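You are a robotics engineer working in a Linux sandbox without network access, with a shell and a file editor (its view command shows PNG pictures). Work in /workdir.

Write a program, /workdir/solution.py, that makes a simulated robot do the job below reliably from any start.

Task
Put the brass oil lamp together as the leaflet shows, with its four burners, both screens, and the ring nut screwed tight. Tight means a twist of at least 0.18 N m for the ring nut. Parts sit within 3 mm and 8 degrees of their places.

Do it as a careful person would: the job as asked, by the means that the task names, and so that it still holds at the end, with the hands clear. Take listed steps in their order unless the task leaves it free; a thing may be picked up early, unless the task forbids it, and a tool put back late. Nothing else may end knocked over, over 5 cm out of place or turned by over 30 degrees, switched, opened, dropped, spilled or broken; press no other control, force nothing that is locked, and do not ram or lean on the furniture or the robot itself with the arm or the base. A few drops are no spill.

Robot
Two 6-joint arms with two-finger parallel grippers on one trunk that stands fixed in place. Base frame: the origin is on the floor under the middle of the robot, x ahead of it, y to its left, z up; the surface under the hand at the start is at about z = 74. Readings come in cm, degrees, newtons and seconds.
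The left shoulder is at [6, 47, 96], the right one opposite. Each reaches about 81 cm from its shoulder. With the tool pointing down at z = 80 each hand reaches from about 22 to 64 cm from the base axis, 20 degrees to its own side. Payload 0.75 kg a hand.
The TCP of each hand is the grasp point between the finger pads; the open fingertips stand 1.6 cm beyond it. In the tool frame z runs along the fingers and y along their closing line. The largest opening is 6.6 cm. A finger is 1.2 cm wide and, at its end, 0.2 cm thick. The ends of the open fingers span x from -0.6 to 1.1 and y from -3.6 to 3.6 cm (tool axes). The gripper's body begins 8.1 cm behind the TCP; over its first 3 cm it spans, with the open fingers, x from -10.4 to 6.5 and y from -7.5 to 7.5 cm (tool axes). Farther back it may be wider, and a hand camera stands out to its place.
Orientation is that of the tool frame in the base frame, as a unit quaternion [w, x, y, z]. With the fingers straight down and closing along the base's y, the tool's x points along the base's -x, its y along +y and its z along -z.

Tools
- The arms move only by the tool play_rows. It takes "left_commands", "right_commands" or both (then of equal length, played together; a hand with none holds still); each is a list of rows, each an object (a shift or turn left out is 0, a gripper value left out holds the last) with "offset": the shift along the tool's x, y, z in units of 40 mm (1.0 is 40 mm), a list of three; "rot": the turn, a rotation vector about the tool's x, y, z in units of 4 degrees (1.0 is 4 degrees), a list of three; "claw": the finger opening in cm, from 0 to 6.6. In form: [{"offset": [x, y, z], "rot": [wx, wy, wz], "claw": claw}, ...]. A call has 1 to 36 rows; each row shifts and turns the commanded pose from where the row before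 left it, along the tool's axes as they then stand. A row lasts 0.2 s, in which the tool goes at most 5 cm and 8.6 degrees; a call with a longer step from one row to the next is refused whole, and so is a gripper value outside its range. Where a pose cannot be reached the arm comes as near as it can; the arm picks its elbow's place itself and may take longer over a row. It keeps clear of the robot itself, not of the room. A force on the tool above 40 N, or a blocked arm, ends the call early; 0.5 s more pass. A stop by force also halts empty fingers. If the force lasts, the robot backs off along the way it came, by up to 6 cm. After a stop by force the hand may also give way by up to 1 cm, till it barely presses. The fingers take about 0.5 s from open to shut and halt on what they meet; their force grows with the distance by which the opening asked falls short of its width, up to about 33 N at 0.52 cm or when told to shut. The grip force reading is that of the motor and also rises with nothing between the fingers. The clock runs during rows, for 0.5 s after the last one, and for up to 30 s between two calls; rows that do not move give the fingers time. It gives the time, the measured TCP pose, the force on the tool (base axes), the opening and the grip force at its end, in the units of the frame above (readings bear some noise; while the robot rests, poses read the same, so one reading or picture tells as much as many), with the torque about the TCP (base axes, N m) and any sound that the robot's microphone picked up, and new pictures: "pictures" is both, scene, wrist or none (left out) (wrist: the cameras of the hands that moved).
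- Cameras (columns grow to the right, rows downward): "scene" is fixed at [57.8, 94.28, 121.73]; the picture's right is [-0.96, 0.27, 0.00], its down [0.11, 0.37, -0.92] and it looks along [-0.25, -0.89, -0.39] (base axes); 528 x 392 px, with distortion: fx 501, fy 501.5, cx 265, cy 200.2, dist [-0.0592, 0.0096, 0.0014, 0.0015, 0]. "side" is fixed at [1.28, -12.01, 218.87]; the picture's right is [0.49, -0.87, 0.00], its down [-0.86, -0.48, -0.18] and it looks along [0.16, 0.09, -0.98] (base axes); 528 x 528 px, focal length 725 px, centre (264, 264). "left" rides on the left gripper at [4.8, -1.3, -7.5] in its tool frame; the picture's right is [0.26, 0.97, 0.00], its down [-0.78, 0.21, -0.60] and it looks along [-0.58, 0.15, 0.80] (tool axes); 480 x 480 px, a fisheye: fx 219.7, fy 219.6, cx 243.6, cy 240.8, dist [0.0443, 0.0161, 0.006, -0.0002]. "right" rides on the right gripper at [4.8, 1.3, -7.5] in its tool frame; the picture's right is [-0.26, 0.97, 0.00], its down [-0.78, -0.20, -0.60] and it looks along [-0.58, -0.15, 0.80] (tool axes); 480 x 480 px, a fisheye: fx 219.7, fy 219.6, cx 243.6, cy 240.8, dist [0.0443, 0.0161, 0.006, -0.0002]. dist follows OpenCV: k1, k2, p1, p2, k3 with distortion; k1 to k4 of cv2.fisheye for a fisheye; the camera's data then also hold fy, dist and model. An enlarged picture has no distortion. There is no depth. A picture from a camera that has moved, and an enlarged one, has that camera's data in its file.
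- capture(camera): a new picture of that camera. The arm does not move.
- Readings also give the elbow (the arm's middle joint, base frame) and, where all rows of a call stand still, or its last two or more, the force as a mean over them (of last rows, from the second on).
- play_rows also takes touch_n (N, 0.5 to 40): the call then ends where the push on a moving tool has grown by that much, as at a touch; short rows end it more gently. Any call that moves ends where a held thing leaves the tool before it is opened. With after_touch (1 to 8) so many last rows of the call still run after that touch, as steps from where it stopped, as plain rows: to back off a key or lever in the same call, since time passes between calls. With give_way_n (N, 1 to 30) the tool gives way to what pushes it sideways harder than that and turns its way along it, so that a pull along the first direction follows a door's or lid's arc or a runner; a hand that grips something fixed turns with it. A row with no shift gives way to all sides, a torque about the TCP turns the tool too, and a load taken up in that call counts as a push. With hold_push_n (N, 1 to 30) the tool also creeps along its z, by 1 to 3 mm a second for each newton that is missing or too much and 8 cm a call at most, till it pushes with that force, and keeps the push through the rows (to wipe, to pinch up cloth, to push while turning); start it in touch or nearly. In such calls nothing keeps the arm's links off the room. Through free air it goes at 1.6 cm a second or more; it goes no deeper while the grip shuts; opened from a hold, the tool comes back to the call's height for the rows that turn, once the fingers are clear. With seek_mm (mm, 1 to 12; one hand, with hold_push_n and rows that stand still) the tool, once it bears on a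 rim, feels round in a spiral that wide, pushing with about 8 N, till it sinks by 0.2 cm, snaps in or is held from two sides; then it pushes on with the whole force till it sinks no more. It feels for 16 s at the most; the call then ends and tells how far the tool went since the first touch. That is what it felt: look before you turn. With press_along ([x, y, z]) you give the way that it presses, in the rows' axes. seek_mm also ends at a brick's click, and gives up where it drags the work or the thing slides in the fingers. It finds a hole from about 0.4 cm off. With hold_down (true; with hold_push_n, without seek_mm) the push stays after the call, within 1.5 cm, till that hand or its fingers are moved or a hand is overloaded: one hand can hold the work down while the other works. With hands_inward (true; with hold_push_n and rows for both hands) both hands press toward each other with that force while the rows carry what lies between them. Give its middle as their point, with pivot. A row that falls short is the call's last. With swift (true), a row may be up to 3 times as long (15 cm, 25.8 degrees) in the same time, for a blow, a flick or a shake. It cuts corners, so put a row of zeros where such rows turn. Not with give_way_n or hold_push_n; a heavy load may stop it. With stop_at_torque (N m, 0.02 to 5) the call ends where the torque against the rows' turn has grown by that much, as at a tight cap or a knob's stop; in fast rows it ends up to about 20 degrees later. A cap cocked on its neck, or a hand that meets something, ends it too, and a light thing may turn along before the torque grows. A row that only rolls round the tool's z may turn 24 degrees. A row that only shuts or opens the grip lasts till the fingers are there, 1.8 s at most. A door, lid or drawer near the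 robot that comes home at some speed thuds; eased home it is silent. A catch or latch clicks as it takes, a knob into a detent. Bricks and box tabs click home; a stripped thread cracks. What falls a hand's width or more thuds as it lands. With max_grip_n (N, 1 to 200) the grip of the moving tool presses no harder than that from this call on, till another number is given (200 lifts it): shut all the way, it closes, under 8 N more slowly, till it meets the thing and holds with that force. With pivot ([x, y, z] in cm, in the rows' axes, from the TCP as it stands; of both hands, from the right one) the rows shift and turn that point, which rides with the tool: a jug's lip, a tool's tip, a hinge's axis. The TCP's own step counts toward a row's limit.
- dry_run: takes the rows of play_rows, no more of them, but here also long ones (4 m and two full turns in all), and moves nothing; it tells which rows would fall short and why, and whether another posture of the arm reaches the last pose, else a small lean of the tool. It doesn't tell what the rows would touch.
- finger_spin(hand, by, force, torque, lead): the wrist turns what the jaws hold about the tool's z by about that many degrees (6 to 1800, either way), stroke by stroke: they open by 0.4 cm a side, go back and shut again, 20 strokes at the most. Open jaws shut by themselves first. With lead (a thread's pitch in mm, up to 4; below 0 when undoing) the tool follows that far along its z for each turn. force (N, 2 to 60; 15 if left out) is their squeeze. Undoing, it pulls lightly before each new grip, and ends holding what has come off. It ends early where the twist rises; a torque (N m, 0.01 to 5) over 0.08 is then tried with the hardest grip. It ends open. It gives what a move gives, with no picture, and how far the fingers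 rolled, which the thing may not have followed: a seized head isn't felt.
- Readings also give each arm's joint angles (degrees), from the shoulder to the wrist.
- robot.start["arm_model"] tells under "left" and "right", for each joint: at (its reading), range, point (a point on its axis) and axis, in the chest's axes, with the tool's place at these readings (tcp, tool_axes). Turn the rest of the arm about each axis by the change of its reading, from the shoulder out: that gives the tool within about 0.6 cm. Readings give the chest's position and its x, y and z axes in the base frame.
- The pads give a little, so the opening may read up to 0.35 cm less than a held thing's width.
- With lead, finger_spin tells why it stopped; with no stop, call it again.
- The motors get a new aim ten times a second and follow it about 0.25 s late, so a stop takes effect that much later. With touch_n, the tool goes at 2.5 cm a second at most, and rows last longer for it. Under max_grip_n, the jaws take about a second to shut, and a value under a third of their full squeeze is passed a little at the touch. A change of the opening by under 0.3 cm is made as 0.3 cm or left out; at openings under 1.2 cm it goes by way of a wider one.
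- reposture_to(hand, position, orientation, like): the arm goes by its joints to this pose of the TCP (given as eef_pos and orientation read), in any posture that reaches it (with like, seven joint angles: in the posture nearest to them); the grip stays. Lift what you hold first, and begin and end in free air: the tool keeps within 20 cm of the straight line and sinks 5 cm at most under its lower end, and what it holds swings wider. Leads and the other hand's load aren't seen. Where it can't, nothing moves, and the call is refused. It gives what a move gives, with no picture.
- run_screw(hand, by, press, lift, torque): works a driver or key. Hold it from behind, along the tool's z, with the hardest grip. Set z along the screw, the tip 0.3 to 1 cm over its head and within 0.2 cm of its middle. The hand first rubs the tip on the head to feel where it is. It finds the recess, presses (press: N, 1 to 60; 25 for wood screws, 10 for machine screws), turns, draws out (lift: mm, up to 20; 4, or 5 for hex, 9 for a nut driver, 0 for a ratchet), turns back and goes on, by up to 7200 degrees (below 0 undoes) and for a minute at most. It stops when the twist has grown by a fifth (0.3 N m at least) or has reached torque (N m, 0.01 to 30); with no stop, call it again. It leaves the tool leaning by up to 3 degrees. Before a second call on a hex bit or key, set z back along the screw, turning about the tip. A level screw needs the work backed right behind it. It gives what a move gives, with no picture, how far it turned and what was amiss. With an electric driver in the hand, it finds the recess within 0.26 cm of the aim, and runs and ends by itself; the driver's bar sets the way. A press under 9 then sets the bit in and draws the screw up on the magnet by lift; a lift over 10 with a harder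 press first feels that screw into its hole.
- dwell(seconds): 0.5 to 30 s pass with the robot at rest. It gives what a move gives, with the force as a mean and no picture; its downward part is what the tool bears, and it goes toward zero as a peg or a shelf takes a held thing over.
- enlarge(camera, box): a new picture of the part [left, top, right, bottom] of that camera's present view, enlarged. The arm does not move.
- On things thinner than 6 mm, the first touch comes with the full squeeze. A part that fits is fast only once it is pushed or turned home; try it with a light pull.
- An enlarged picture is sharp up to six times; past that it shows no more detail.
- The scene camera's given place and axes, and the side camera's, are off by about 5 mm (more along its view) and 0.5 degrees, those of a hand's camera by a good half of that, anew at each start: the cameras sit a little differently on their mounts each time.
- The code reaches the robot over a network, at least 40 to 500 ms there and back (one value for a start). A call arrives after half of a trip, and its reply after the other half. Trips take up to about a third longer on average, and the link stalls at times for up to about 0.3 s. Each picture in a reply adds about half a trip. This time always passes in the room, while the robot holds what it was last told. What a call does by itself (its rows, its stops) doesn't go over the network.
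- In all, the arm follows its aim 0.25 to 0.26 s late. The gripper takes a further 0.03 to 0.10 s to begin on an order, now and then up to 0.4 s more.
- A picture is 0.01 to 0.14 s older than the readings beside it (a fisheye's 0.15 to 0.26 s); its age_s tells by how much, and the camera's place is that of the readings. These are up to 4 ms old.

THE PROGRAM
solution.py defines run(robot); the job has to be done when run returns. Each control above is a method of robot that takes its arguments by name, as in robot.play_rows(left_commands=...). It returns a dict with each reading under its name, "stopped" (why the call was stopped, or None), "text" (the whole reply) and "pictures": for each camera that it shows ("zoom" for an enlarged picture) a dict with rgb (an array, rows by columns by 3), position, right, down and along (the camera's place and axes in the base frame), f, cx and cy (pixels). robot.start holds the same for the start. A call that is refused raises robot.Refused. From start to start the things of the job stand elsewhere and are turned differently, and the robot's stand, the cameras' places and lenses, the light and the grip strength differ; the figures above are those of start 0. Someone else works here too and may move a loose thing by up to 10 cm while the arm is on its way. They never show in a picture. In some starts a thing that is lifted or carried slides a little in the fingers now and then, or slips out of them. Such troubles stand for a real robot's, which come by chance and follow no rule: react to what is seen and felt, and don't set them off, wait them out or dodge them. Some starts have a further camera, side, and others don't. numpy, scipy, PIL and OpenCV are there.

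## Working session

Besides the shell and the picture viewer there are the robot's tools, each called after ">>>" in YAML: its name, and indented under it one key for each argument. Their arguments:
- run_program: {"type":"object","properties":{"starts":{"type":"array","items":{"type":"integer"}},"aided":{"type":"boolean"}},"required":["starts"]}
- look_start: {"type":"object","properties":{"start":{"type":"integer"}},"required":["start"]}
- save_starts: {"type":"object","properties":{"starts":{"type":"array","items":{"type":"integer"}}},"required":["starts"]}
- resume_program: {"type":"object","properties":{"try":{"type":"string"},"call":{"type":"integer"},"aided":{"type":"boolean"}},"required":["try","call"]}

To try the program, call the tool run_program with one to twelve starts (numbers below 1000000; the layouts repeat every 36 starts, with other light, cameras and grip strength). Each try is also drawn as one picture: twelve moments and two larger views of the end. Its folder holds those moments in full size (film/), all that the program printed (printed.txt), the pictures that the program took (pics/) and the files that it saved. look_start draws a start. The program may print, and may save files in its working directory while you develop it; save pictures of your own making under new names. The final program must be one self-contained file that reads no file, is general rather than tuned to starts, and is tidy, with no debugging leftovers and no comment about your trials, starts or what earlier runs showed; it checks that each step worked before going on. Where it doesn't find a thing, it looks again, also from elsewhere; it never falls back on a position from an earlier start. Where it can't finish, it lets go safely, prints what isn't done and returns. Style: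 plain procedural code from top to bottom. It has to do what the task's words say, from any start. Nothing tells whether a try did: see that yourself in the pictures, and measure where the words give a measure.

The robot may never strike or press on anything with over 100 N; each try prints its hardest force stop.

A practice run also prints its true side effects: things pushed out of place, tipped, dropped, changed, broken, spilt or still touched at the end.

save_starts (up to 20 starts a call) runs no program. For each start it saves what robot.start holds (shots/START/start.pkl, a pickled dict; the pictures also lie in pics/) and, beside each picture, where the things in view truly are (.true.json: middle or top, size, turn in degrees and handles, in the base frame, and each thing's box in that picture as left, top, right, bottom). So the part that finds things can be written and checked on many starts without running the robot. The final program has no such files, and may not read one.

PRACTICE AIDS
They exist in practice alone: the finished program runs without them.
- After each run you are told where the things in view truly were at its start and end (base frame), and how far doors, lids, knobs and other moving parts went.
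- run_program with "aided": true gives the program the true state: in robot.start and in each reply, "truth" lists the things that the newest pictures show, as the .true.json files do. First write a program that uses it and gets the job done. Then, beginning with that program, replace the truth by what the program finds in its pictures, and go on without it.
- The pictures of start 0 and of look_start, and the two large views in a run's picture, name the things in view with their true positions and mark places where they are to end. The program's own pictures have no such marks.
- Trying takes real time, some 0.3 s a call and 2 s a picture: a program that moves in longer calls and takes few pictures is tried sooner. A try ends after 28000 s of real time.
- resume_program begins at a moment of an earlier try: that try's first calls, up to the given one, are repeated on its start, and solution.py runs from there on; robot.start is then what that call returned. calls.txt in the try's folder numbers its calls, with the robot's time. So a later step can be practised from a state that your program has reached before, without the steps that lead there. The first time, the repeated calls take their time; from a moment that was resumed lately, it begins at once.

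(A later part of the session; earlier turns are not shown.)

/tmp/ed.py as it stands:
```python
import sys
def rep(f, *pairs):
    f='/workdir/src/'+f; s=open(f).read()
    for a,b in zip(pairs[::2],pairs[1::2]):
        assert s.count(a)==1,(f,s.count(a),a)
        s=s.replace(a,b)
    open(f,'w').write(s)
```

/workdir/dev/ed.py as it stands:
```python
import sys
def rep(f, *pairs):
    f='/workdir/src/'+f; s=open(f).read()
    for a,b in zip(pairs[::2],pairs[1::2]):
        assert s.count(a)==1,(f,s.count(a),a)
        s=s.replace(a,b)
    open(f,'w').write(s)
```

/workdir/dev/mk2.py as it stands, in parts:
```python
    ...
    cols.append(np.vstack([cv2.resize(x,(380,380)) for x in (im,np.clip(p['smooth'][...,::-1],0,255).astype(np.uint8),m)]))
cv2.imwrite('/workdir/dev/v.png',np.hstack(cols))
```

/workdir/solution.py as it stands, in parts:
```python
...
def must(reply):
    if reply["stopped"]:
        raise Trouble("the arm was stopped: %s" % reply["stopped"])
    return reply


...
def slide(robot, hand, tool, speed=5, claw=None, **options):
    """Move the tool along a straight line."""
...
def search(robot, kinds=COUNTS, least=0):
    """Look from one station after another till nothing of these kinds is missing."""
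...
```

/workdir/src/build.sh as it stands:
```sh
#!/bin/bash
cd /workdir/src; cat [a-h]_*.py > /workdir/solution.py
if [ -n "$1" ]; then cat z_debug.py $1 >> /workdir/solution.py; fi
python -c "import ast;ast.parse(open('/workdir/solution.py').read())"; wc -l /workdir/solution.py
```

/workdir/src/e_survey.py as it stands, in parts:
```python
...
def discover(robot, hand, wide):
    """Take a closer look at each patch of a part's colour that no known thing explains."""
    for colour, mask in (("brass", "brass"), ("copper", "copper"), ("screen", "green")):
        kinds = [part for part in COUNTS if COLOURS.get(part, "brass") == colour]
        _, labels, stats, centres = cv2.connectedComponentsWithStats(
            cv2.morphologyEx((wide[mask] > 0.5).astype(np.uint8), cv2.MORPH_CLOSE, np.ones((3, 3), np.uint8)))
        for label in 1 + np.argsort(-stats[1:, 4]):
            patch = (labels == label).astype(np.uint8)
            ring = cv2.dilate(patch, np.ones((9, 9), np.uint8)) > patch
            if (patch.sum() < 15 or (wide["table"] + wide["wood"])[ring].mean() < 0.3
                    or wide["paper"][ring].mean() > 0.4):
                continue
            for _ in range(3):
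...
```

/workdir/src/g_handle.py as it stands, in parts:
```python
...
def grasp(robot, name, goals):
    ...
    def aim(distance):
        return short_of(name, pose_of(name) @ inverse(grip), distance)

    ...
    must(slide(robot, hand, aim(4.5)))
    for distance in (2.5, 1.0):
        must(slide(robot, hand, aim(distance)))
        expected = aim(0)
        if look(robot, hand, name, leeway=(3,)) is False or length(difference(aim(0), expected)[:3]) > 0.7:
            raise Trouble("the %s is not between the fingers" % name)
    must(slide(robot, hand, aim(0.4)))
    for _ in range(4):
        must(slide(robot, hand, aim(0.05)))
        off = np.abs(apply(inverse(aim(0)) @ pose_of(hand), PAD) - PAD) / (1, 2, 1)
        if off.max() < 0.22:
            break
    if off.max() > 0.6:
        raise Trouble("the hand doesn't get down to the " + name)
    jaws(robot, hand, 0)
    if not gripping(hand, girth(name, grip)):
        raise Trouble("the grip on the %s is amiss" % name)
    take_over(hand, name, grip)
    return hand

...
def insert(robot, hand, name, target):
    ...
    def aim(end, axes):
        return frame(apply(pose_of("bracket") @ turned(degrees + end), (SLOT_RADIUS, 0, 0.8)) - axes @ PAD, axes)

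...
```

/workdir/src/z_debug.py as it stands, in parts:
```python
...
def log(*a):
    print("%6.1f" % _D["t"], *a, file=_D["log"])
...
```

>>> resume_program:
  try: "055_start3004"
  call: 634

```text
start 3004: the program ran to its end; ended at 958 s after 1 calls; force stops 1, the hardest at 40 N; side effects: lamp ring is still touched; picture: runs/057_start3004/film.png
truly, at the start (base frame, cm): lamp foot middle [39.2, 9.0, 84.5], turned -101.0 degrees; baluster stem middle [41.9, -11.6, 76.2], turned -93.0 degrees; drip dish middle [40.1, 35.5, 75.2], turned -23.0 degrees; oil font middle [58.6, 12.6, 76.1], turned -65.0 degrees; wick burner middle [50.0, -0.9, 75.6], turned 57.0 degrees; wick burner middle [58.5, -12.4, 75.6], turned 161.0 degrees; wick burner middle [39.2, -37.2, 75.6], turned 90.0 degrees; wick burner middle [47.7, -9.2, 75.6], turned -79.0 degrees; copper lid middle [59.4, 34.1, 74.9], turned -81.0 degrees; screen bracket middle [52.0, -40.4, 74.7], turned -29.0 degrees; ball spacer middle [34.4, -34.2, 75.4], turned -3.0 degrees; green screen middle [55.8, -21.7, 78.2], turned -98.0 degrees; green screen middle [55.0, -27.6, 78.2], turned -98.0 degrees; ring nut middle [58.5, -4.6, 74.9], turned 132.0 degrees; burner holder middle [49.8, -23.6, 74.8], turned -98.0 degrees
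truly, at the end (base frame, cm): lamp foot middle [34.1, -5.4, 84.5], turned -101.0 degrees; baluster stem middle [34.1, -5.4, 78.8], turned -107.0 degrees; drip dish middle [34.1, -5.5, 82.3], turned -8.0 degrees; oil font middle [34.1, -5.4, 85.6], turned -105.0 degrees; wick burner middle [31.1, -0.1, 87.1], turned 72.0 degrees; wick burner middle [28.8, -8.5, 87.1], turned -170.0 degrees; wick burner middle [37.2, -10.9, 87.1], turned 164.0 degrees; wick burner middle [39.5, -2.4, 87.1], turned -65.0 degrees; copper lid middle [34.1, -5.4, 88.6], turned -120.0 degrees; screen bracket middle [34.1, -5.4, 90.2], turned -15.0 degrees; ball spacer middle [34.1, -5.4, 92.3], turned 57.0 degrees; green screen middle [55.8, -21.7, 78.2], turned -98.0 degrees; green screen middle [55.0, -27.6, 78.2], turned -98.0 degrees; ring nut middle [30.5, 11.1, 74.9], turned 130.0 degrees; burner holder middle [49.8, -23.6, 74.8], turned -98.0 degrees
None [31.8, 12.4, 75.31] [0.5, 6.7, 17.3] [-0.347, -0.268, 0.888, -0.137] 6.29
stopped in row 1 (left hand): the force on the tool passed its limit at 40 N (the readings are from after the stop); the commanded pose is now the measured one [31.53, 12.6, 75.19] [1.1, -0.4, 2.1] 4.86
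```

```bash
cd /workdir; cp dev/final_2.py solution.py; python - <<'E'
import glob,re,collections,numpy as np
# the last approach moves before each shutting of the jaws, in the debug logs
rows=[]
for f in sorted(glob.glob('/workdir/runs/0[3-5]*_start*/log.txt')):
    if int(f.split('/')[-2][:3])<36: continue
    L=open(f).read().split('\n'); name=None
    for i,l in enumerate(L):
        m=re.search(r'> grasp (\w+)',l)
        if m: name=m[1]
        if name and re.search(r'jaws \w+ 0 ->',l):
            k=i-1; mv=[]
            while ' move ' in L[k]: mv.append(L[k]); k-=1
            if mv:
                ms=[np.array(re.search(r'miss \[(.*?)\]',x)[1].split(),float) for x in mv[::-1]]
                F=[eval(re.search(r'F (\[.*?\])',x)[1])[2] for x in mv[::-1]]
                rows.append((f.split('/')[-2],name,len(mv),[m[2] for m in ms],F,eval(l[l.index('['):])[2],re.search(r'tilt (\S+)',mv[0])[1]))
            name=None
print(len(rows),collections.Counter((r[1],r[2]) for r in rows))
for r in rows:
    if r[2]>=4 or r[5]>14: print(r[0],r[1],r[2],*r[3],'|',*r[4],'|',r[5],'tilt',r[6])
E
```

```text
791 Counter({('burner', 2): 211, ('screen', 2): 102, ('stem', 2): 72, ('bracket', 2): 58, ('nut', 2): 58, ('dish', 2): 57, ('font', 2): 56, ('spacer', 2): 54, ('lid', 2): 52, ('foot', 2): 50, ('burner', 3): 8, ('bracket', 3): 3, ('stem', 3): 3, ('font', 4): 2, ('nut', 3): 2, ('lid', 3): 1, ('spacer', 3): 1, ('stem', 4): 1})
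036_start37 font 4 -0.05 -0.25 0.29 0.12 | 4.4 4.4 -5.0 1.9 | 4.2 tilt 20
044_start81 font 4 -0.13 0.02 0.22 -0.02 | 3.0 2.3 -5.6 1.7 | 1.8 tilt 20
051_start2019 stem 4 0.07 -0.25 0.27 0.01 | 3.4 3.5 -7.6 5.4 | 5.0 tilt 55
```

```bash
cd /workdir; python - <<'E'
import glob,re,collections,numpy as np
Fs=[]
for f in sorted(glob.glob('/workdir/runs/0[3-5]*_start*/log.txt')):
    if int(f.split('/')[-2][:3])<36: continue
    L=open(f).read().split('\n'); name=None
    for i,l in enumerate(L):
        m=re.search(r'> grasp (\w+)',l)
        if m: name=m[1]
        if name and re.search(r'jaws \w+ 0 ->',l):
            k=i-1; mv=[]
            while ' move ' in L[k]: mv.append(L[k]); k-=1
            for x in mv[:-1]: Fs.append((eval(re.search(r'F (\[.*?\])',x)[1])[2],name,float(re.search(r'miss \[(.*?)\]',x)[1].split()[2]),f.split('/')[-2]))
            name=None
print(np.percentile([f[0] for f in Fs],[0,1,10,50,90,99,100])); print(sorted(Fs)[-8:])
E
cd src; python - <<'E'
import sys; sys.path.insert(0,'/workdir/dev')
from ed import rep
rep('e_survey.py','_, labels, stats, centres = cv2','_, labels, stats, _ = cv2')
rep('g_handle.py','''        must(slide(robot, hand, aim(0.05)))
''','''        bearing = must(slide(robot, hand, aim(0.05)))[hand + "_wrist_force"][2] > 8   # the tips are on the table
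''','''        if off.max() < 0.22:
''','''        if off.max() < 0.22 or bearing:
''')
E
./build.sh; diff ../solution.py ../dev/final_2.py
```

```text
[-7.6   -4.846  2.8    3.9    5.2    6.786  8.9  ]
[(7.2, 'nut', 0.05, '041_start71'), (7.4, 'burner', 0.05, '044_start79'), (7.4, 'nut', 0.04, '044_start88'), (7.4, 'nut', 0.15, '036_start37'), (7.5, 'nut', 0.11, '051_start2064'), (7.5, 'nut', 0.15, '038_start66'), (8.7, 'nut', 0.06, '036_start54'), (8.9, 'nut', 0.11, '044_start84')]
2085 /workdir/solution.py
1082c1082
<         _, labels, stats, _ = cv2.connectedComponentsWithStats(
---
>         _, labels, stats, centres = cv2.connectedComponentsWithStats(
1560c1560
<         bearing = must(slide(robot, hand, aim(0.05)))[hand + "_wrist_force"][2] > 8   # the tips are on the table
---
>         must(slide(robot, hand, aim(0.05)))
1562c1562
<         if off.max() < 0.22 or bearing:
---
>         if off.max() < 0.22:
```

```bash
cd /workdir; cp solution.py dev/final_3.py; rm -rf dev/old5; cp -r src dev/old5; awk 'length > 120' solution.py | wc -l
```

```text
0
```

>>> run_program:
  starts: [3012,3013,3014,3015,3016,3017,3018,3019,3020,3021,3022,3023]

```text
start 3012: the program ran to its end; ended at 1159 s after 833 calls; force stops 0; side effects: none; picture: runs/058_start3012/film.png
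truly, at the start (base frame, cm): lamp foot middle [36.4, -2.1, 84.5], turned 104.0 degrees; baluster stem middle [35.1, 9.6, 76.2], turned 129.0 degrees; drip dish middle [35.5, 35.7, 75.2], turned 10.0 degrees; oil font middle [63.3, 31.5, 76.1], turned -97.0 degrees; wick burner middle [56.4, 4.2, 75.6], turned 148.0 degrees; wick burner middle [58.1, -3.2, 75.6], turned 101.0 degrees; wick burner middle [39.7, -29.0, 75.6], turned -32.0 degrees; wick burner middle [34.6, -35.9, 75.6], turned 17.0 degrees; copper lid middle [50.3, 37.2, 74.9], turned -119.0 degrees; screen bracket middle [51.3, -1.0, 74.7], turned 86.0 degrees; ball spacer middle [26.8, -30.9, 75.4], turned -58.0 degrees; green screen middle [45.5, -14.2, 78.2], turned -89.0 degrees; green screen middle [45.6, -20.2, 78.2], turned -89.0 degrees; ring nut middle [46.0, -44.6, 74.9], turned 110.0 degrees; burner holder middle [39.8, -17.0, 74.8], turned -89.0 degrees
truly, at the end (base frame, cm): lamp foot middle [31.6, -2.8, 84.5], turned 105.0 degrees; baluster stem middle [31.6, -2.8, 78.8], turned 144.0 degrees; drip dish middle [31.7, -2.8, 82.3], turned 99.0 degrees; oil font middle [31.7, -2.8, 85.6], turned -134.0 degrees; wick burner middle [31.6, 3.4, 87.1], turned 133.0 degrees; wick burner middle [31.8, -9.0, 87.1], turned 131.0 degrees; wick burner middle [25.5, -2.9, 87.1], turned -32.0 degrees; wick burner middle [37.8, -2.7, 87.1], turned 92.0 degrees; copper lid middle [31.7, -2.8, 88.6], turned -163.0 degrees; screen bracket middle [31.6, -2.8, 90.2], turned 135.0 degrees; ball spacer middle [31.7, -2.7, 92.3], turned -14.0 degrees; green screen middle [26.3, 2.5, 93.4], turned -45.0 degrees; green screen middle [36.9, -8.1, 93.4], turned -45.0 degrees; ring nut middle [31.6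, -2.7, 96.7], turned 144.0 degrees; burner holder middle [39.8, -17.0, 74.8], turned -89.0 degrees
the lamp is put together

start 3013: the program ran to its end; ended at 1256 s after 904 calls; force stops 0; side effects: none; picture: runs/058_start3013/film.png
truly, at the start (base frame, cm): lamp foot middle [50.4, 5.7, 84.5], turned 125.0 degrees; baluster stem middle [30.3, 6.6, 76.2], turned -2.0 degrees; drip dish middle [37.0, 34.7, 75.2], turned -10.0 degrees; oil font middle [58.0, 28.8, 76.1], turned -18.0 degrees; wick burner middle [36.7, -24.4, 75.6], turned 39.0 degrees; wick burner middle [47.6, -32.5, 75.6], turned -17.0 degrees; wick burner middle [44.0, 22.0, 75.6], turned -77.0 degrees; wick burner middle [41.5, -29.3, 75.6], turned -147.0 degrees; copper lid middle [65.3, 40.1, 74.9], turned -76.0 degrees; screen bracket middle [36.7, -39.4, 74.7], turned 33.0 degrees; ball spacer middle [63.1, -10.3, 75.4], turned -44.0 degrees; green screen middle [55.2, -15.3, 78.2], turned -93.0 degrees; green screen middle [54.9, -21.3, 78.2], turned -93.0 degrees; ring nut middle [33.9, -11.0, 74.9], turned 98.0 degrees; burner holder middle [49.3, -17.7, 74.8], turned -93.0 degrees
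truly, at the end (base frame, cm): lamp foot middle [33.9, 6.6, 84.5], turned 125.0 degrees; baluster stem middle [33.9, 6.6, 78.8], turned 147.0 degrees; drip dish middle [33.9, 6.7, 82.3], turned -176.0 degrees; oil font middle [33.9, 6.6, 85.6], turned -16.0 degrees; wick burner middle [39.3, 9.7, 87.1], turned 37.0 degrees; wick burner middle [28.6, 3.6, 87.1], turned 14.0 degrees; wick burner middle [30.9, 12.0, 87.1], turned -107.0 degrees; wick burner middle [37.0, 1.2, 87.1], turned -89.0 degrees; copper lid middle [33.9, 6.7, 88.6], turned -137.0 degrees; screen bracket middle [33.9, 6.6, 90.2], turned -16.0 degrees; ball spacer middle [33.9, 6.6, 92.3], turned -30.0 degrees; green screen middle [41.1, 4.6, 93.4], turned -15.0 degrees; green screen middle [26.5, 8.7, 93.4], turned -16.0 degrees; ring nut middle [33.8, 6.6, 96.7], turned -170.0 degrees; burner holder middle [49.3, -17.6, 74.8], turned -93.0 degrees
the lamp is put together

start 3014: the program ran to its end; ended at 1867 s after 1006 calls; force stops 0; side effects: none; picture: runs/058_start3014/film.png
truly, at the start (base frame, cm): lamp foot middle [50.1, -1.8, 84.5], turned 141.0 degrees; baluster stem middle [35.9, 11.5, 76.2], turned -3.0 degrees; drip dish middle [37.8, 44.5, 75.2], turned -70.0 degrees; oil font middle [51.9, 21.6, 76.1], turned 69.0 degrees; wick burner middle [31.6, -12.4, 75.6], turned 161.0 degrees; wick burner middle [41.1, -31.6, 75.6], turned 174.0 degrees; wick burner middle [38.4, -4.3, 75.6], turned 152.0 degrees; wick burner middle [49.1, -33.4, 75.6], turned -2.0 degrees; copper lid middle [64.9, 32.3, 74.9], turned -93.0 degrees; screen bracket middle [64.2, -8.0, 74.7], turned 87.0 degrees; ball spacer middle [37.5, -10.9, 75.4], turned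 -46.0 degrees; green screen middle [56.3, -20.3, 78.2], turned -94.0 degrees; green screen middle [55.9, -26.3, 78.2], turned -94.0 degrees; ring nut middle [44.8, -46.3, 74.9], turned -75.0 degrees; burner holder middle [50.4, -22.6, 74.8], turned -94.0 degrees
truly, at the end (base frame, cm): lamp foot middle [35.3, 8.4, 84.5], turned 137.0 degrees; baluster stem middle [35.3, 8.4, 78.8], turned -35.0 degrees; drip dish middle [35.3, 8.3, 82.3], turned -62.0 degrees; oil font middle [35.3, 8.3, 85.6], turned 59.0 degrees; wick burner middle [33.8, 14.3, 87.1], turned 161.0 degrees; wick burner middle [41.3, 9.9, 87.1], turned 172.0 degrees; wick burner middle [36.8, 2.3, 87.1], turned 151.0 degrees; wick burner middle [29.3, 6.8, 87.1], turned 27.0 degrees; copper lid middle [35.4, 8.4, 88.6], turned -139.0 degrees; screen bracket middle [35.4, 8.4, 90.2], turned 149.0 degrees; ball spacer middle [35.4, 8.4, 92.3], turned -47.0 degrees; green screen middle [29.0, 12.3, 93.4], turned -32.0 degrees; green screen middle [41.9, 4.4, 93.4], turned -31.0 degrees; ring nut middle [35.4, 8.4, 96.7], turned 35.0 degrees; burner holder middle [50.4, -22.6, 74.8], turned -94.0 degrees
the dish is not between the fingers
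the dish is not where it was seen
the lamp is put together

start 3015: the program ran to its end; ended at 1158 s after 824 calls; force stops 0; side effects: none; picture: runs/058_start3015/film.png
truly, at the start (base frame, cm): lamp foot middle [34.8, 9.9, 84.5], turned 82.0 degrees; baluster stem middle [57.3, 15.4, 76.2], turned -120.0 degrees; drip dish middle [39.0, 52.4, 75.2], turned -2.0 degrees; oil font middle [43.2, 30.9, 76.1], turned -98.0 degrees; wick burner middle [45.3, 0.0, 75.6], turned 40.0 degrees; wick burner middle [49.9, 14.5, 75.6], turned 126.0 degrees; wick burner middle [29.9, -1.6, 75.6], turned 2.0 degrees; wick burner middle [50.3, -18.1, 75.6], turned 105.0 degrees; copper lid middle [56.4, 39.4, 74.9], turned -58.0 degrees; screen bracket middle [32.7, -34.3, 74.7], turned -179.0 degrees; ball spacer middle [37.2, -24.2, 75.4], turned -170.0 degrees; green screen middle [40.2, -9.1, 78.2], turned -78.0 degrees; green screen middle [41.5, -14.9, 78.2], turned -78.0 degrees; ring nut middle [54.2, -7.8, 74.9], turned -93.0 degrees; burner holder middle [35.2, -13.0, 74.8], turned -78.0 degrees
truly, at the end (base frame, cm): lamp foot middle [34.8, 9.9, 84.5], turned 82.0 degrees; baluster stem middle [34.8, 9.9, 78.8], turned -166.0 degrees; drip dish middle [34.7, 9.9, 82.3], turned -18.0 degrees; oil font middle [34.8, 9.9, 85.6], turned -120.0 degrees; wick burner middle [40.8, 11.5, 87.1], turned 26.0 degrees; wick burner middle [33.2, 15.8, 87.1], turned 114.0 degrees; wick burner middle [28.8, 8.3, 87.1], turned -24.0 degrees; wick burner middle [36.4, 3.9, 87.1], turned 121.0 degrees; copper lid middle [34.8, 9.9, 88.6], turned -89.0 degrees; screen bracket middle [34.8, 9.9, 90.2], turned 150.0 degrees; ball spacer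 middle [34.8, 9.9, 92.3], turned 174.0 degrees; green screen middle [28.3, 13.6, 93.4], turned -30.0 degrees; green screen middle [41.4, 6.1, 93.4], turned -30.0 degrees; ring nut middle [34.7, 9.9, 96.7], turned 172.0 degrees; burner holder middle [35.2, -13.0, 74.8], turned -78.0 degrees
the lamp is put together

start 3016: the program ran to its end; ended at 1282 s after 849 calls; force stops 0; side effects: none; picture: runs/058_start3016/film.png
truly, at the start (base frame, cm): lamp foot middle [39.9, -9.3, 84.5], turned 106.0 degrees; baluster stem middle [54.0, 23.0, 76.2], turned 49.0 degrees; drip dish middle [34.7, 35.7, 75.2], turned 166.0 degrees; oil font middle [38.7, 9.2, 76.1], turned -48.0 degrees; wick burner middle [29.7, -33.4, 75.6], turned -165.0 degrees; wick burner middle [58.8, -20.9, 75.6], turned 120.0 degrees; wick burner middle [60.9, -10.8, 75.6], turned -135.0 degrees; wick burner middle [50.0, -7.3, 75.6], turned 73.0 degrees; copper lid middle [56.5, 30.0, 74.9], turned -81.0 degrees; screen bracket middle [53.4, 9.0, 74.7], turned 64.0 degrees; ball spacer middle [39.8, -38.8, 75.4], turned 54.0 degrees; green screen middle [43.5, -21.5, 78.2], turned -90.0 degrees; green screen middle [43.5, -27.5, 78.2], turned -90.0 degrees; ring nut middle [55.5, -32.2, 74.9], turned 37.0 degrees; burner holder middle [37.8, -24.2, 74.8], turned -90.0 degrees
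truly, at the end (base frame, cm): lamp foot middle [33.5, -8.6, 84.5], turned 106.0 degrees; baluster stem middle [33.5, -8.6, 78.8], turned -116.0 degrees; drip dish middle [33.5, -8.6, 82.3], turned 1.0 degrees; oil font middle [33.5, -8.6, 85.6], turned -75.0 degrees; wick burner middle [36.6, -3.3, 87.1], turned 166.0 degrees; wick burner middle [30.4, -14.0, 87.1], turned 150.0 degrees; wick burner middle [28.1, -5.6, 87.1], turned -120.0 degrees; wick burner middle [38.9, -11.7, 87.1], turned 88.0 degrees; copper lid middle [33.5, -8.6, 88.6], turned -141.0 degrees; screen bracket middle [33.5, -8.6, 90.2], turned 105.0 degrees; ball spacer middle [33.5, -8.6, 92.3], turned 114.0 degrees; green screen middle [31.6, -1.3, 93.4], turned -75.0 degrees; green screen middle [35.5, -15.9, 93.4], turned -75.0 degrees; ring nut middle [33.6, -8.5, 96.7], turned 27.0 degrees; burner holder middle [37.7, -24.3, 74.8], turned -90.0 degrees
the lamp is put together

start 3017: the program ran to its end; ended at 1516 s after 873 calls; force stops 0; side effects: none; picture: runs/058_start3017/film.png
truly, at the start (base frame, cm): lamp foot middle [39.7, 10.8, 84.5], turned 91.0 degrees; baluster stem middle [26.9, 6.8, 76.2], turned 65.0 degrees; drip dish middle [36.4, 52.3, 75.2], turned 14.0 degrees; oil font middle [46.4, 32.3, 76.1], turned -172.0 degrees; wick burner middle [35.8, 22.3, 75.6], turned 70.0 degrees; wick burner middle [59.0, 0.2, 75.6], turned -27.0 degrees; wick burner middle [29.9, 1.2, 75.6], turned 33.0 degrees; wick burner middle [46.6, 23.6, 75.6], turned 49.0 degrees; copper lid middle [51.8, 49.4, 74.9], turned -109.0 degrees; screen bracket middle [51.9, 4.1, 74.7], turned 85.0 degrees; ball spacer middle [30.2, -22.2, 75.4], turned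 -107.0 degrees; green screen middle [43.4, -5.1, 78.2], turned -92.0 degrees; green screen middle [43.2, -11.1, 78.2], turned -92.0 degrees; ring nut middle [42.4, -20.8, 74.9], turned 41.0 degrees; burner holder middle [37.6, -7.6, 74.8], turned -92.0 degrees
truly, at the end (base frame, cm): lamp foot middle [39.7, 10.8, 84.5], turned 90.0 degrees; baluster stem middle [39.7, 10.8, 78.8], turned 34.0 degrees; drip dish middle [39.7, 10.8, 82.3], turned 13.0 degrees; oil font middle [39.7, 10.7, 85.6], turned 165.0 degrees; wick burner middle [45.1, 13.8, 87.1], turned 40.0 degrees; wick burner middle [42.8, 5.3, 87.1], turned 1.0 degrees; wick burner middle [34.3, 7.6, 87.1], turned -11.0 degrees; wick burner middle [36.6, 16.1, 87.1], turned 34.0 degrees; copper lid middle [39.7, 10.8, 88.6], turned -155.0 degrees; screen bracket middle [39.7, 10.8, 90.2], turned 164.0 degrees; ball spacer middle [39.7, 10.7, 92.3], turned -2.0 degrees; green screen middle [46.9, 8.7, 93.4], turned 164.0 degrees; green screen middle [32.5, 12.8, 93.4], turned -16.0 degrees; ring nut middle [39.7, 10.8, 96.7], turned 97.0 degrees
the lamp is put together

start 3018: the program ran to its end; ended at 1256 s after 860 calls; force stops 0; side effects: none; picture: runs/058_start3018/film.png
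truly, at the start (base frame, cm): lamp foot middle [41.9, 5.4, 84.5], turned 3.0 degrees; baluster stem middle [55.9, 19.4, 76.2], turned 174.0 degrees; drip dish middle [34.3, 37.6, 75.2], turned -96.0 degrees; oil font middle [50.7, 34.6, 76.1], turned 103.0 degrees; wick burner middle [47.7, 15.7, 75.6], turned 41.0 degrees; wick burner middle [40.1, -22.6, 75.6], turned -111.0 degrees; wick burner middle [36.7, 14.5, 75.6], turned 141.0 degrees; wick burner middle [27.7, -19.5, 75.6], turned 39.0 degrees; copper lid middle [52.9, 47.4, 74.9], turned -87.0 degrees; screen bracket middle [55.8, -13.1, 74.7], turned 86.0 degrees; ball spacer middle [47.4, -20.3, 75.4], turned -170.0 degrees; green screen middle [44.4, -7.1, 78.2], turned -93.0 degrees; green screen middle [44.0, -13.1, 78.2], turned -93.0 degrees; ring nut middle [29.2, 4.1, 74.9], turned -148.0 degrees; burner holder middle [38.5, -9.6, 74.8], turned -93.0 degrees
truly, at the end (base frame, cm): lamp foot middle [31.1, 5.2, 84.5], turned 3.0 degrees; baluster stem middle [31.1, 5.2, 78.8], turned -27.0 degrees; drip dish middle [31.1, 5.2, 82.3], turned -81.0 degrees; oil font middle [31.1, 5.2, 85.6], turned 89.0 degrees; wick burner middle [26.8, 9.7, 87.1], turned 22.0 degrees; wick burner middle [26.7, 0.9, 87.1], turned -83.0 degrees; wick burner middle [35.6, 9.5, 87.1], turned 170.0 degrees; wick burner middle [35.5, 0.7, 87.1], turned 79.0 degrees; copper lid middle [31.2, 5.2, 88.6], turned -147.0 degrees; screen bracket middle [31.1, 5.2, 90.2], turned -1.0 degrees; ball spacer middle [31.1, 5.2, 92.3], turned -126.0 degrees; green screen middle [23.7, 5.3, 93.4], turned -1.0 degrees; green screen middle [38.6, 5.0, 93.4], turned -1.0 degrees; ring nut middle [31.1, 5.2, 96.7], turned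 157.0 degrees
the arm was stopped: stopped in row 1 (right hand): the held thing left the tool; the commanded pose is now the measured one
the lamp is put together

start 3019: the program ran to its end; ended at 1415 s after 844 calls; force stops 0; side effects: none; picture: runs/058_start3019/film.png
truly, at the start (base frame, cm): lamp foot middle [46.7, 0.0, 84.5], turned -74.0 degrees; baluster stem middle [34.8, -8.2, 76.2], turned -26.0 degrees; drip dish middle [35.7, 33.8, 75.2], turned 83.0 degrees; oil font middle [47.8, 17.2, 76.1], turned -76.0 degrees; wick burner middle [58.2, -6.6, 75.6], turned 7.0 degrees; wick burner middle [38.1, 14.5, 75.6], turned -62.0 degrees; wick burner middle [34.1, 13.1, 75.6], turned 162.0 degrees; wick burner middle [28.8, -39.3, 75.6], turned -141.0 degrees; copper lid middle [54.0, 39.4, 74.9], turned -124.0 degrees; screen bracket middle [44.5, -39.0, 74.7], turned -142.0 degrees; ball spacer middle [50.6, -24.9, 75.4], turned -52.0 degrees; green screen middle [43.5, -16.5, 78.2], turned -90.0 degrees; green screen middle [43.5, -22.5, 78.2], turned -90.0 degrees; ring nut middle [53.0, -13.0, 74.9], turned -135.0 degrees; burner holder middle [37.8, -19.2, 74.8], turned -90.0 degrees
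truly, at the end (base frame, cm): lamp foot middle [29.9, 2.6, 84.5], turned -76.0 degrees; baluster stem middle [29.9, 2.5, 78.8], turned -59.0 degrees; drip dish middle [29.9, 2.6, 82.3], turned -25.0 degrees; oil font middle [29.9, 2.6, 85.6], turned -92.0 degrees; wick burner middle [25.3, -1.6, 87.1], turned 20.0 degrees; wick burner middle [25.7, 7.1, 87.1], turned -138.0 degrees; wick burner middle [34.5, 6.8, 87.1], turned 175.0 degrees; wick burner middle [34.1, -1.9, 87.1], turned -54.0 degrees; copper lid middle [29.9, 2.6, 88.6], turned 173.0 degrees; screen bracket middle [29.9, 2.6, 90.2], turned 177.0 degrees; ball spacer middle [29.9, 2.6, 92.3], turned 4.0 degrees; green screen middle [37.4, 2.2, 93.4], turned -3.0 degrees; green screen middle [22.4, 3.0, 93.4], turned -3.0 degrees; ring nut middle [29.8, 2.6, 96.7], turned 169.0 degrees; burner holder middle [37.7, -19.3, 74.8], turned -90.0 degrees
the lamp is put together

start 3020: the program ran to its end; ended at 1285 s after 849 calls; force stops 0; side effects: none; picture: runs/058_start3020/film.png
truly, at the start (base frame, cm): lamp foot middle [52.4, 2.7, 84.5], turned 61.0 degrees; baluster stem middle [37.0, 4.3, 76.2], turned 95.0 degrees; drip dish middle [39.8, 41.8, 75.2], turned 178.0 degrees; oil font middle [47.0, 22.4, 76.1], turned -75.0 degrees; wick burner middle [49.2, -40.4, 75.6], turned -13.0 degrees; wick burner middle [33.2, 10.8, 75.6], turned -122.0 degrees; wick burner middle [40.4, -24.8, 75.6], turned 39.0 degrees; wick burner middle [59.0, -17.4, 75.6], turned -137.0 degrees; copper lid middle [64.0, 37.8, 74.9], turned -88.0 degrees; screen bracket middle [66.2, -25.9, 74.7], turned 70.0 degrees; ball spacer middle [30.4, -21.0, 75.4], turned 97.0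 degrees; green screen middle [49.6, -10.2, 78.2], turned -90.0 degrees; green screen middle [49.6, -16.2, 78.2], turned -90.0 degrees; ring nut middle [54.9, -25.1, 74.9], turned -168.0 degrees; burner holder middle [43.8, -13.0, 74.8], turned -90.0 degrees
truly, at the end (base frame, cm): lamp foot middle [35.0, 5.6, 84.5], turned 58.0 degrees; baluster stem middle [35.0, 5.6, 78.8], turned -116.0 degrees; drip dish middle [35.0, 5.6, 82.3], turned -167.0 degrees; oil font middle [35.0, 5.6, 85.6], turned -137.0 degrees; wick burner middle [28.8, 5.8, 87.1], turned 15.0 degrees; wick burner middle [35.3, 11.8, 87.1], turned -123.0 degrees; wick burner middle [41.2, 5.4, 87.1], turned 141.0 degrees; wick burner middle [34.7, -0.6, 87.1], turned -139.0 degrees; copper lid middle [35.0, 5.6, 88.6], turned -134.0 degrees; screen bracket middle [35.0, 5.6, 90.2], turned 132.0 degrees; ball spacer middle [35.0, 5.6, 92.3], turned 66.0 degrees; green screen middle [40.2, -0.1, 93.4], turned -48.0 degrees; green screen middle [30.0, 11.0, 93.4], turned -48.0 degrees; ring nut middle [35.0, 5.7, 96.7], turned 53.0 degrees; burner holder middle [43.8, -13.0, 74.8], turned -90.0 degrees
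the lamp is put together

start 3021: the program ran to its end; ended at 1269 s after 921 calls; force stops 0; side effects: none; picture: runs/058_start3021/film.png
truly, at the start (base frame, cm): lamp foot middle [45.6, -1.8, 84.5], turned -85.0 degrees; baluster stem middle [27.6, 0.9, 76.2], turned 4.0 degrees; drip dish middle [36.6, 31.6, 75.2], turned -108.0 degrees; oil font middle [54.8, 15.7, 76.1], turned -87.0 degrees; wick burner middle [44.0, 7.6, 75.6], turned -124.0 degrees; wick burner middle [40.1, 10.8, 75.6], turned 46.0 degrees; wick burner middle [60.0, -19.5, 75.6], turned -23.0 degrees; wick burner middle [34.2, 2.9, 75.6], turned -110.0 degrees; copper lid middle [52.0, 28.4, 74.9], turned -129.0 degrees; screen bracket middle [56.3, -2.4, 74.7], turned -83.0 degrees; ball spacer middle [32.0, -7.2, 75.4], turned -94.0 degrees; green screen middle [42.9, -16.2, 78.2], turned -93.0 degrees; green screen middle [42.6, -22.2, 78.2], turned -93.0 degrees; ring nut middle [53.9, -28.3, 74.9], turned -145.0 degrees; burner holder middle [37.0, -18.6, 74.8], turned -93.0 degrees
truly, at the end (base frame, cm): lamp foot middle [34.7, -4.8, 84.5], turned -82.0 degrees; baluster stem middle [34.7, -4.8, 78.8], turned 34.0 degrees; drip dish middle [34.8, -4.8, 82.3], turned 162.0 degrees; oil font middle [34.8, -4.8, 85.6], turned -135.0 degrees; wick burner middle [34.7, 1.4, 87.1], turned -139.0 degrees; wick burner middle [28.6, -4.8, 87.1], turned 31.0 degrees; wick burner middle [34.9, -11.0, 87.1], turned 7.0 degrees; wick burner middle [41.0, -4.8, 87.1], turned -20.0 degrees; copper lid middle [34.7, -4.8, 88.6], turned -144.0 degrees; screen bracket middle [34.8, -4.8, 90.2], turned -45.0 degrees; ball spacer middle [34.7, -4.8, 92.3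], turned -124.0 degrees; green screen middle [40.2, -10.2, 93.4], turned -45.0 degrees; green screen middle [29.5, 0.4, 93.4], turned -45.0 degrees; ring nut middle [34.7, -4.8, 96.7], turned -171.0 degrees; burner holder middle [37.0, -18.7, 74.8], turned -94.0 degrees
the lamp is put together

start 3022: the program ran to its end; ended at 1417 s after 943 calls; force stops 0; side effects: none; picture: runs/058_start3022/film.png
truly, at the start (base frame, cm): lamp foot middle [52.4, 0.1, 84.5], turned -135.0 degrees; baluster stem middle [34.9, 15.8, 76.2], turned -135.0 degrees; drip dish middle [35.1, 43.5, 75.2], turned -79.0 degrees; oil font middle [49.8, 23.4, 76.1], turned 97.0 degrees; wick burner middle [40.5, 8.0, 75.6], turned 83.0 degrees; wick burner middle [28.0, -5.7, 75.6], turned 40.0 degrees; wick burner middle [51.4, 12.8, 75.6], turned 147.0 degrees; wick burner middle [35.6, -9.7, 74.8], turned -4.0 degrees; copper lid middle [54.1, 36.3, 74.9], turned -87.0 degrees; screen bracket middle [32.3, -34.9, 74.7], turned -40.0 degrees; ball spacer middle [54.2, -20.0, 75.4], turned -157.0 degrees; green screen middle [45.1, -14.9, 78.2], turned -84.0 degrees; green screen middle [45.7, -20.8, 78.2], turned -84.0 degrees; ring nut middle [38.2, -0.8, 74.9], turned 70.0 degrees; burner holder middle [39.7, -18.2, 74.8], turned -84.0 degrees
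truly, at the end (base frame, cm): lamp foot middle [33.0, 6.3, 84.5], turned -138.0 degrees; baluster stem middle [33.0, 6.3, 78.8], turned -152.0 degrees; drip dish middle [32.9, 6.3, 82.3], turned 98.0 degrees; oil font middle [33.0, 6.3, 85.6], turned 43.0 degrees; wick burner middle [26.8, 6.6, 87.1], turned 51.0 degrees; wick burner middle [32.7, 0.2, 87.1], turned 23.0 degrees; wick burner middle [33.2, 12.5, 87.1], turned 118.0 degrees; wick burner middle [39.2, 6.1, 87.1], turned 100.0 degrees; copper lid middle [33.0, 6.3, 88.6], turned -133.0 degrees; screen bracket middle [33.0, 6.3, 90.2], turned 132.0 degrees; ball spacer middle [33.0, 6.3, 92.3], turned 170.0 degrees; green screen middle [27.9, 11.8, 93.4], turned -48.0 degrees; green screen middle [37.9, 0.9, 93.4], turned -48.0 degrees; ring nut middle [33.0, 6.3, 96.7], turned -8.0 degrees; burner holder middle [39.7, -18.2, 74.8], turned -84.0 degrees
the bracket is not between the fingers
the bracket is not where it was seen
the lamp is put together

start 3023: the program ran to its end; ended at 1376 s after 895 calls; force stops 0; side effects: none; picture: runs/058_start3023/film.png
truly, at the start (base frame, cm): lamp foot middle [41.7, 3.0, 84.5], turned -123.0 degrees; baluster stem middle [31.5, 18.6, 76.2], turned -109.0 degrees; drip dish middle [32.2, 31.6, 75.2], turned -174.0 degrees; oil font middle [50.4, 21.8, 76.1], turned -33.0 degrees; wick burner middle [38.2, 15.7, 75.6], turned 11.0 degrees; wick burner middle [47.7, -15.1, 75.6], turned 122.0 degrees; wick burner middle [49.2, -23.4, 75.6], turned 111.0 degrees; wick burner middle [33.7, -23.5, 75.6], turned -23.0 degrees; copper lid middle [50.2, 39.3, 74.9], turned -96.0 degrees; screen bracket middle [55.1, -8.0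, 74.7], turned 100.0 degrees; ball spacer middle [28.8, 8.3, 75.4], turned 18.0 degrees; green screen middle [41.5, -11.2, 78.2], turned -91.0 degrees; green screen middle [41.5, -17.2, 78.2], turned -91.0 degrees; ring nut middle [36.0, -29.7, 74.9], turned -155.0 degrees; burner holder middle [35.8, -13.9, 74.8], turned -91.0 degrees; leaflet middle [75.4, 14.0, 87.3], turned -97.0 degrees
truly, at the end (base frame, cm): lamp foot middle [31.6, 4.6, 84.5], turned -129.0 degrees; baluster stem middle [31.7, 4.6, 78.8], turned -120.0 degrees; drip dish middle [31.6, 4.6, 82.3], turned 20.0 degrees; oil font middle [31.7, 4.6, 85.6], turned -31.0 degrees; wick burner middle [30.2, 10.5, 87.1], turned 43.0 degrees; wick burner middle [37.7, 6.1, 87.1], turned 60.0 degrees; wick burner middle [33.2, -1.4, 87.1], turned 152.0 degrees; wick burner middle [25.7, 3.0, 87.1], turned -39.0 degrees; copper lid middle [31.7, 4.6, 88.6], turned -163.0 degrees; screen bracket middle [31.7, 4.6, 90.2], turned 149.0 degrees; ball spacer middle [31.7, 4.6, 92.3], turned 17.0 degrees; green screen middle [25.2, 8.5, 93.4], turned -31.0 degrees; green screen middle [38.1, 0.7, 93.4], turned -31.0 degrees; ring nut middle [31.7, 4.6, 96.7], turned 27.0 degrees; burner holder middle [35.7, -14.0, 74.8], turned -91.0 degrees
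the lamp is put together
```

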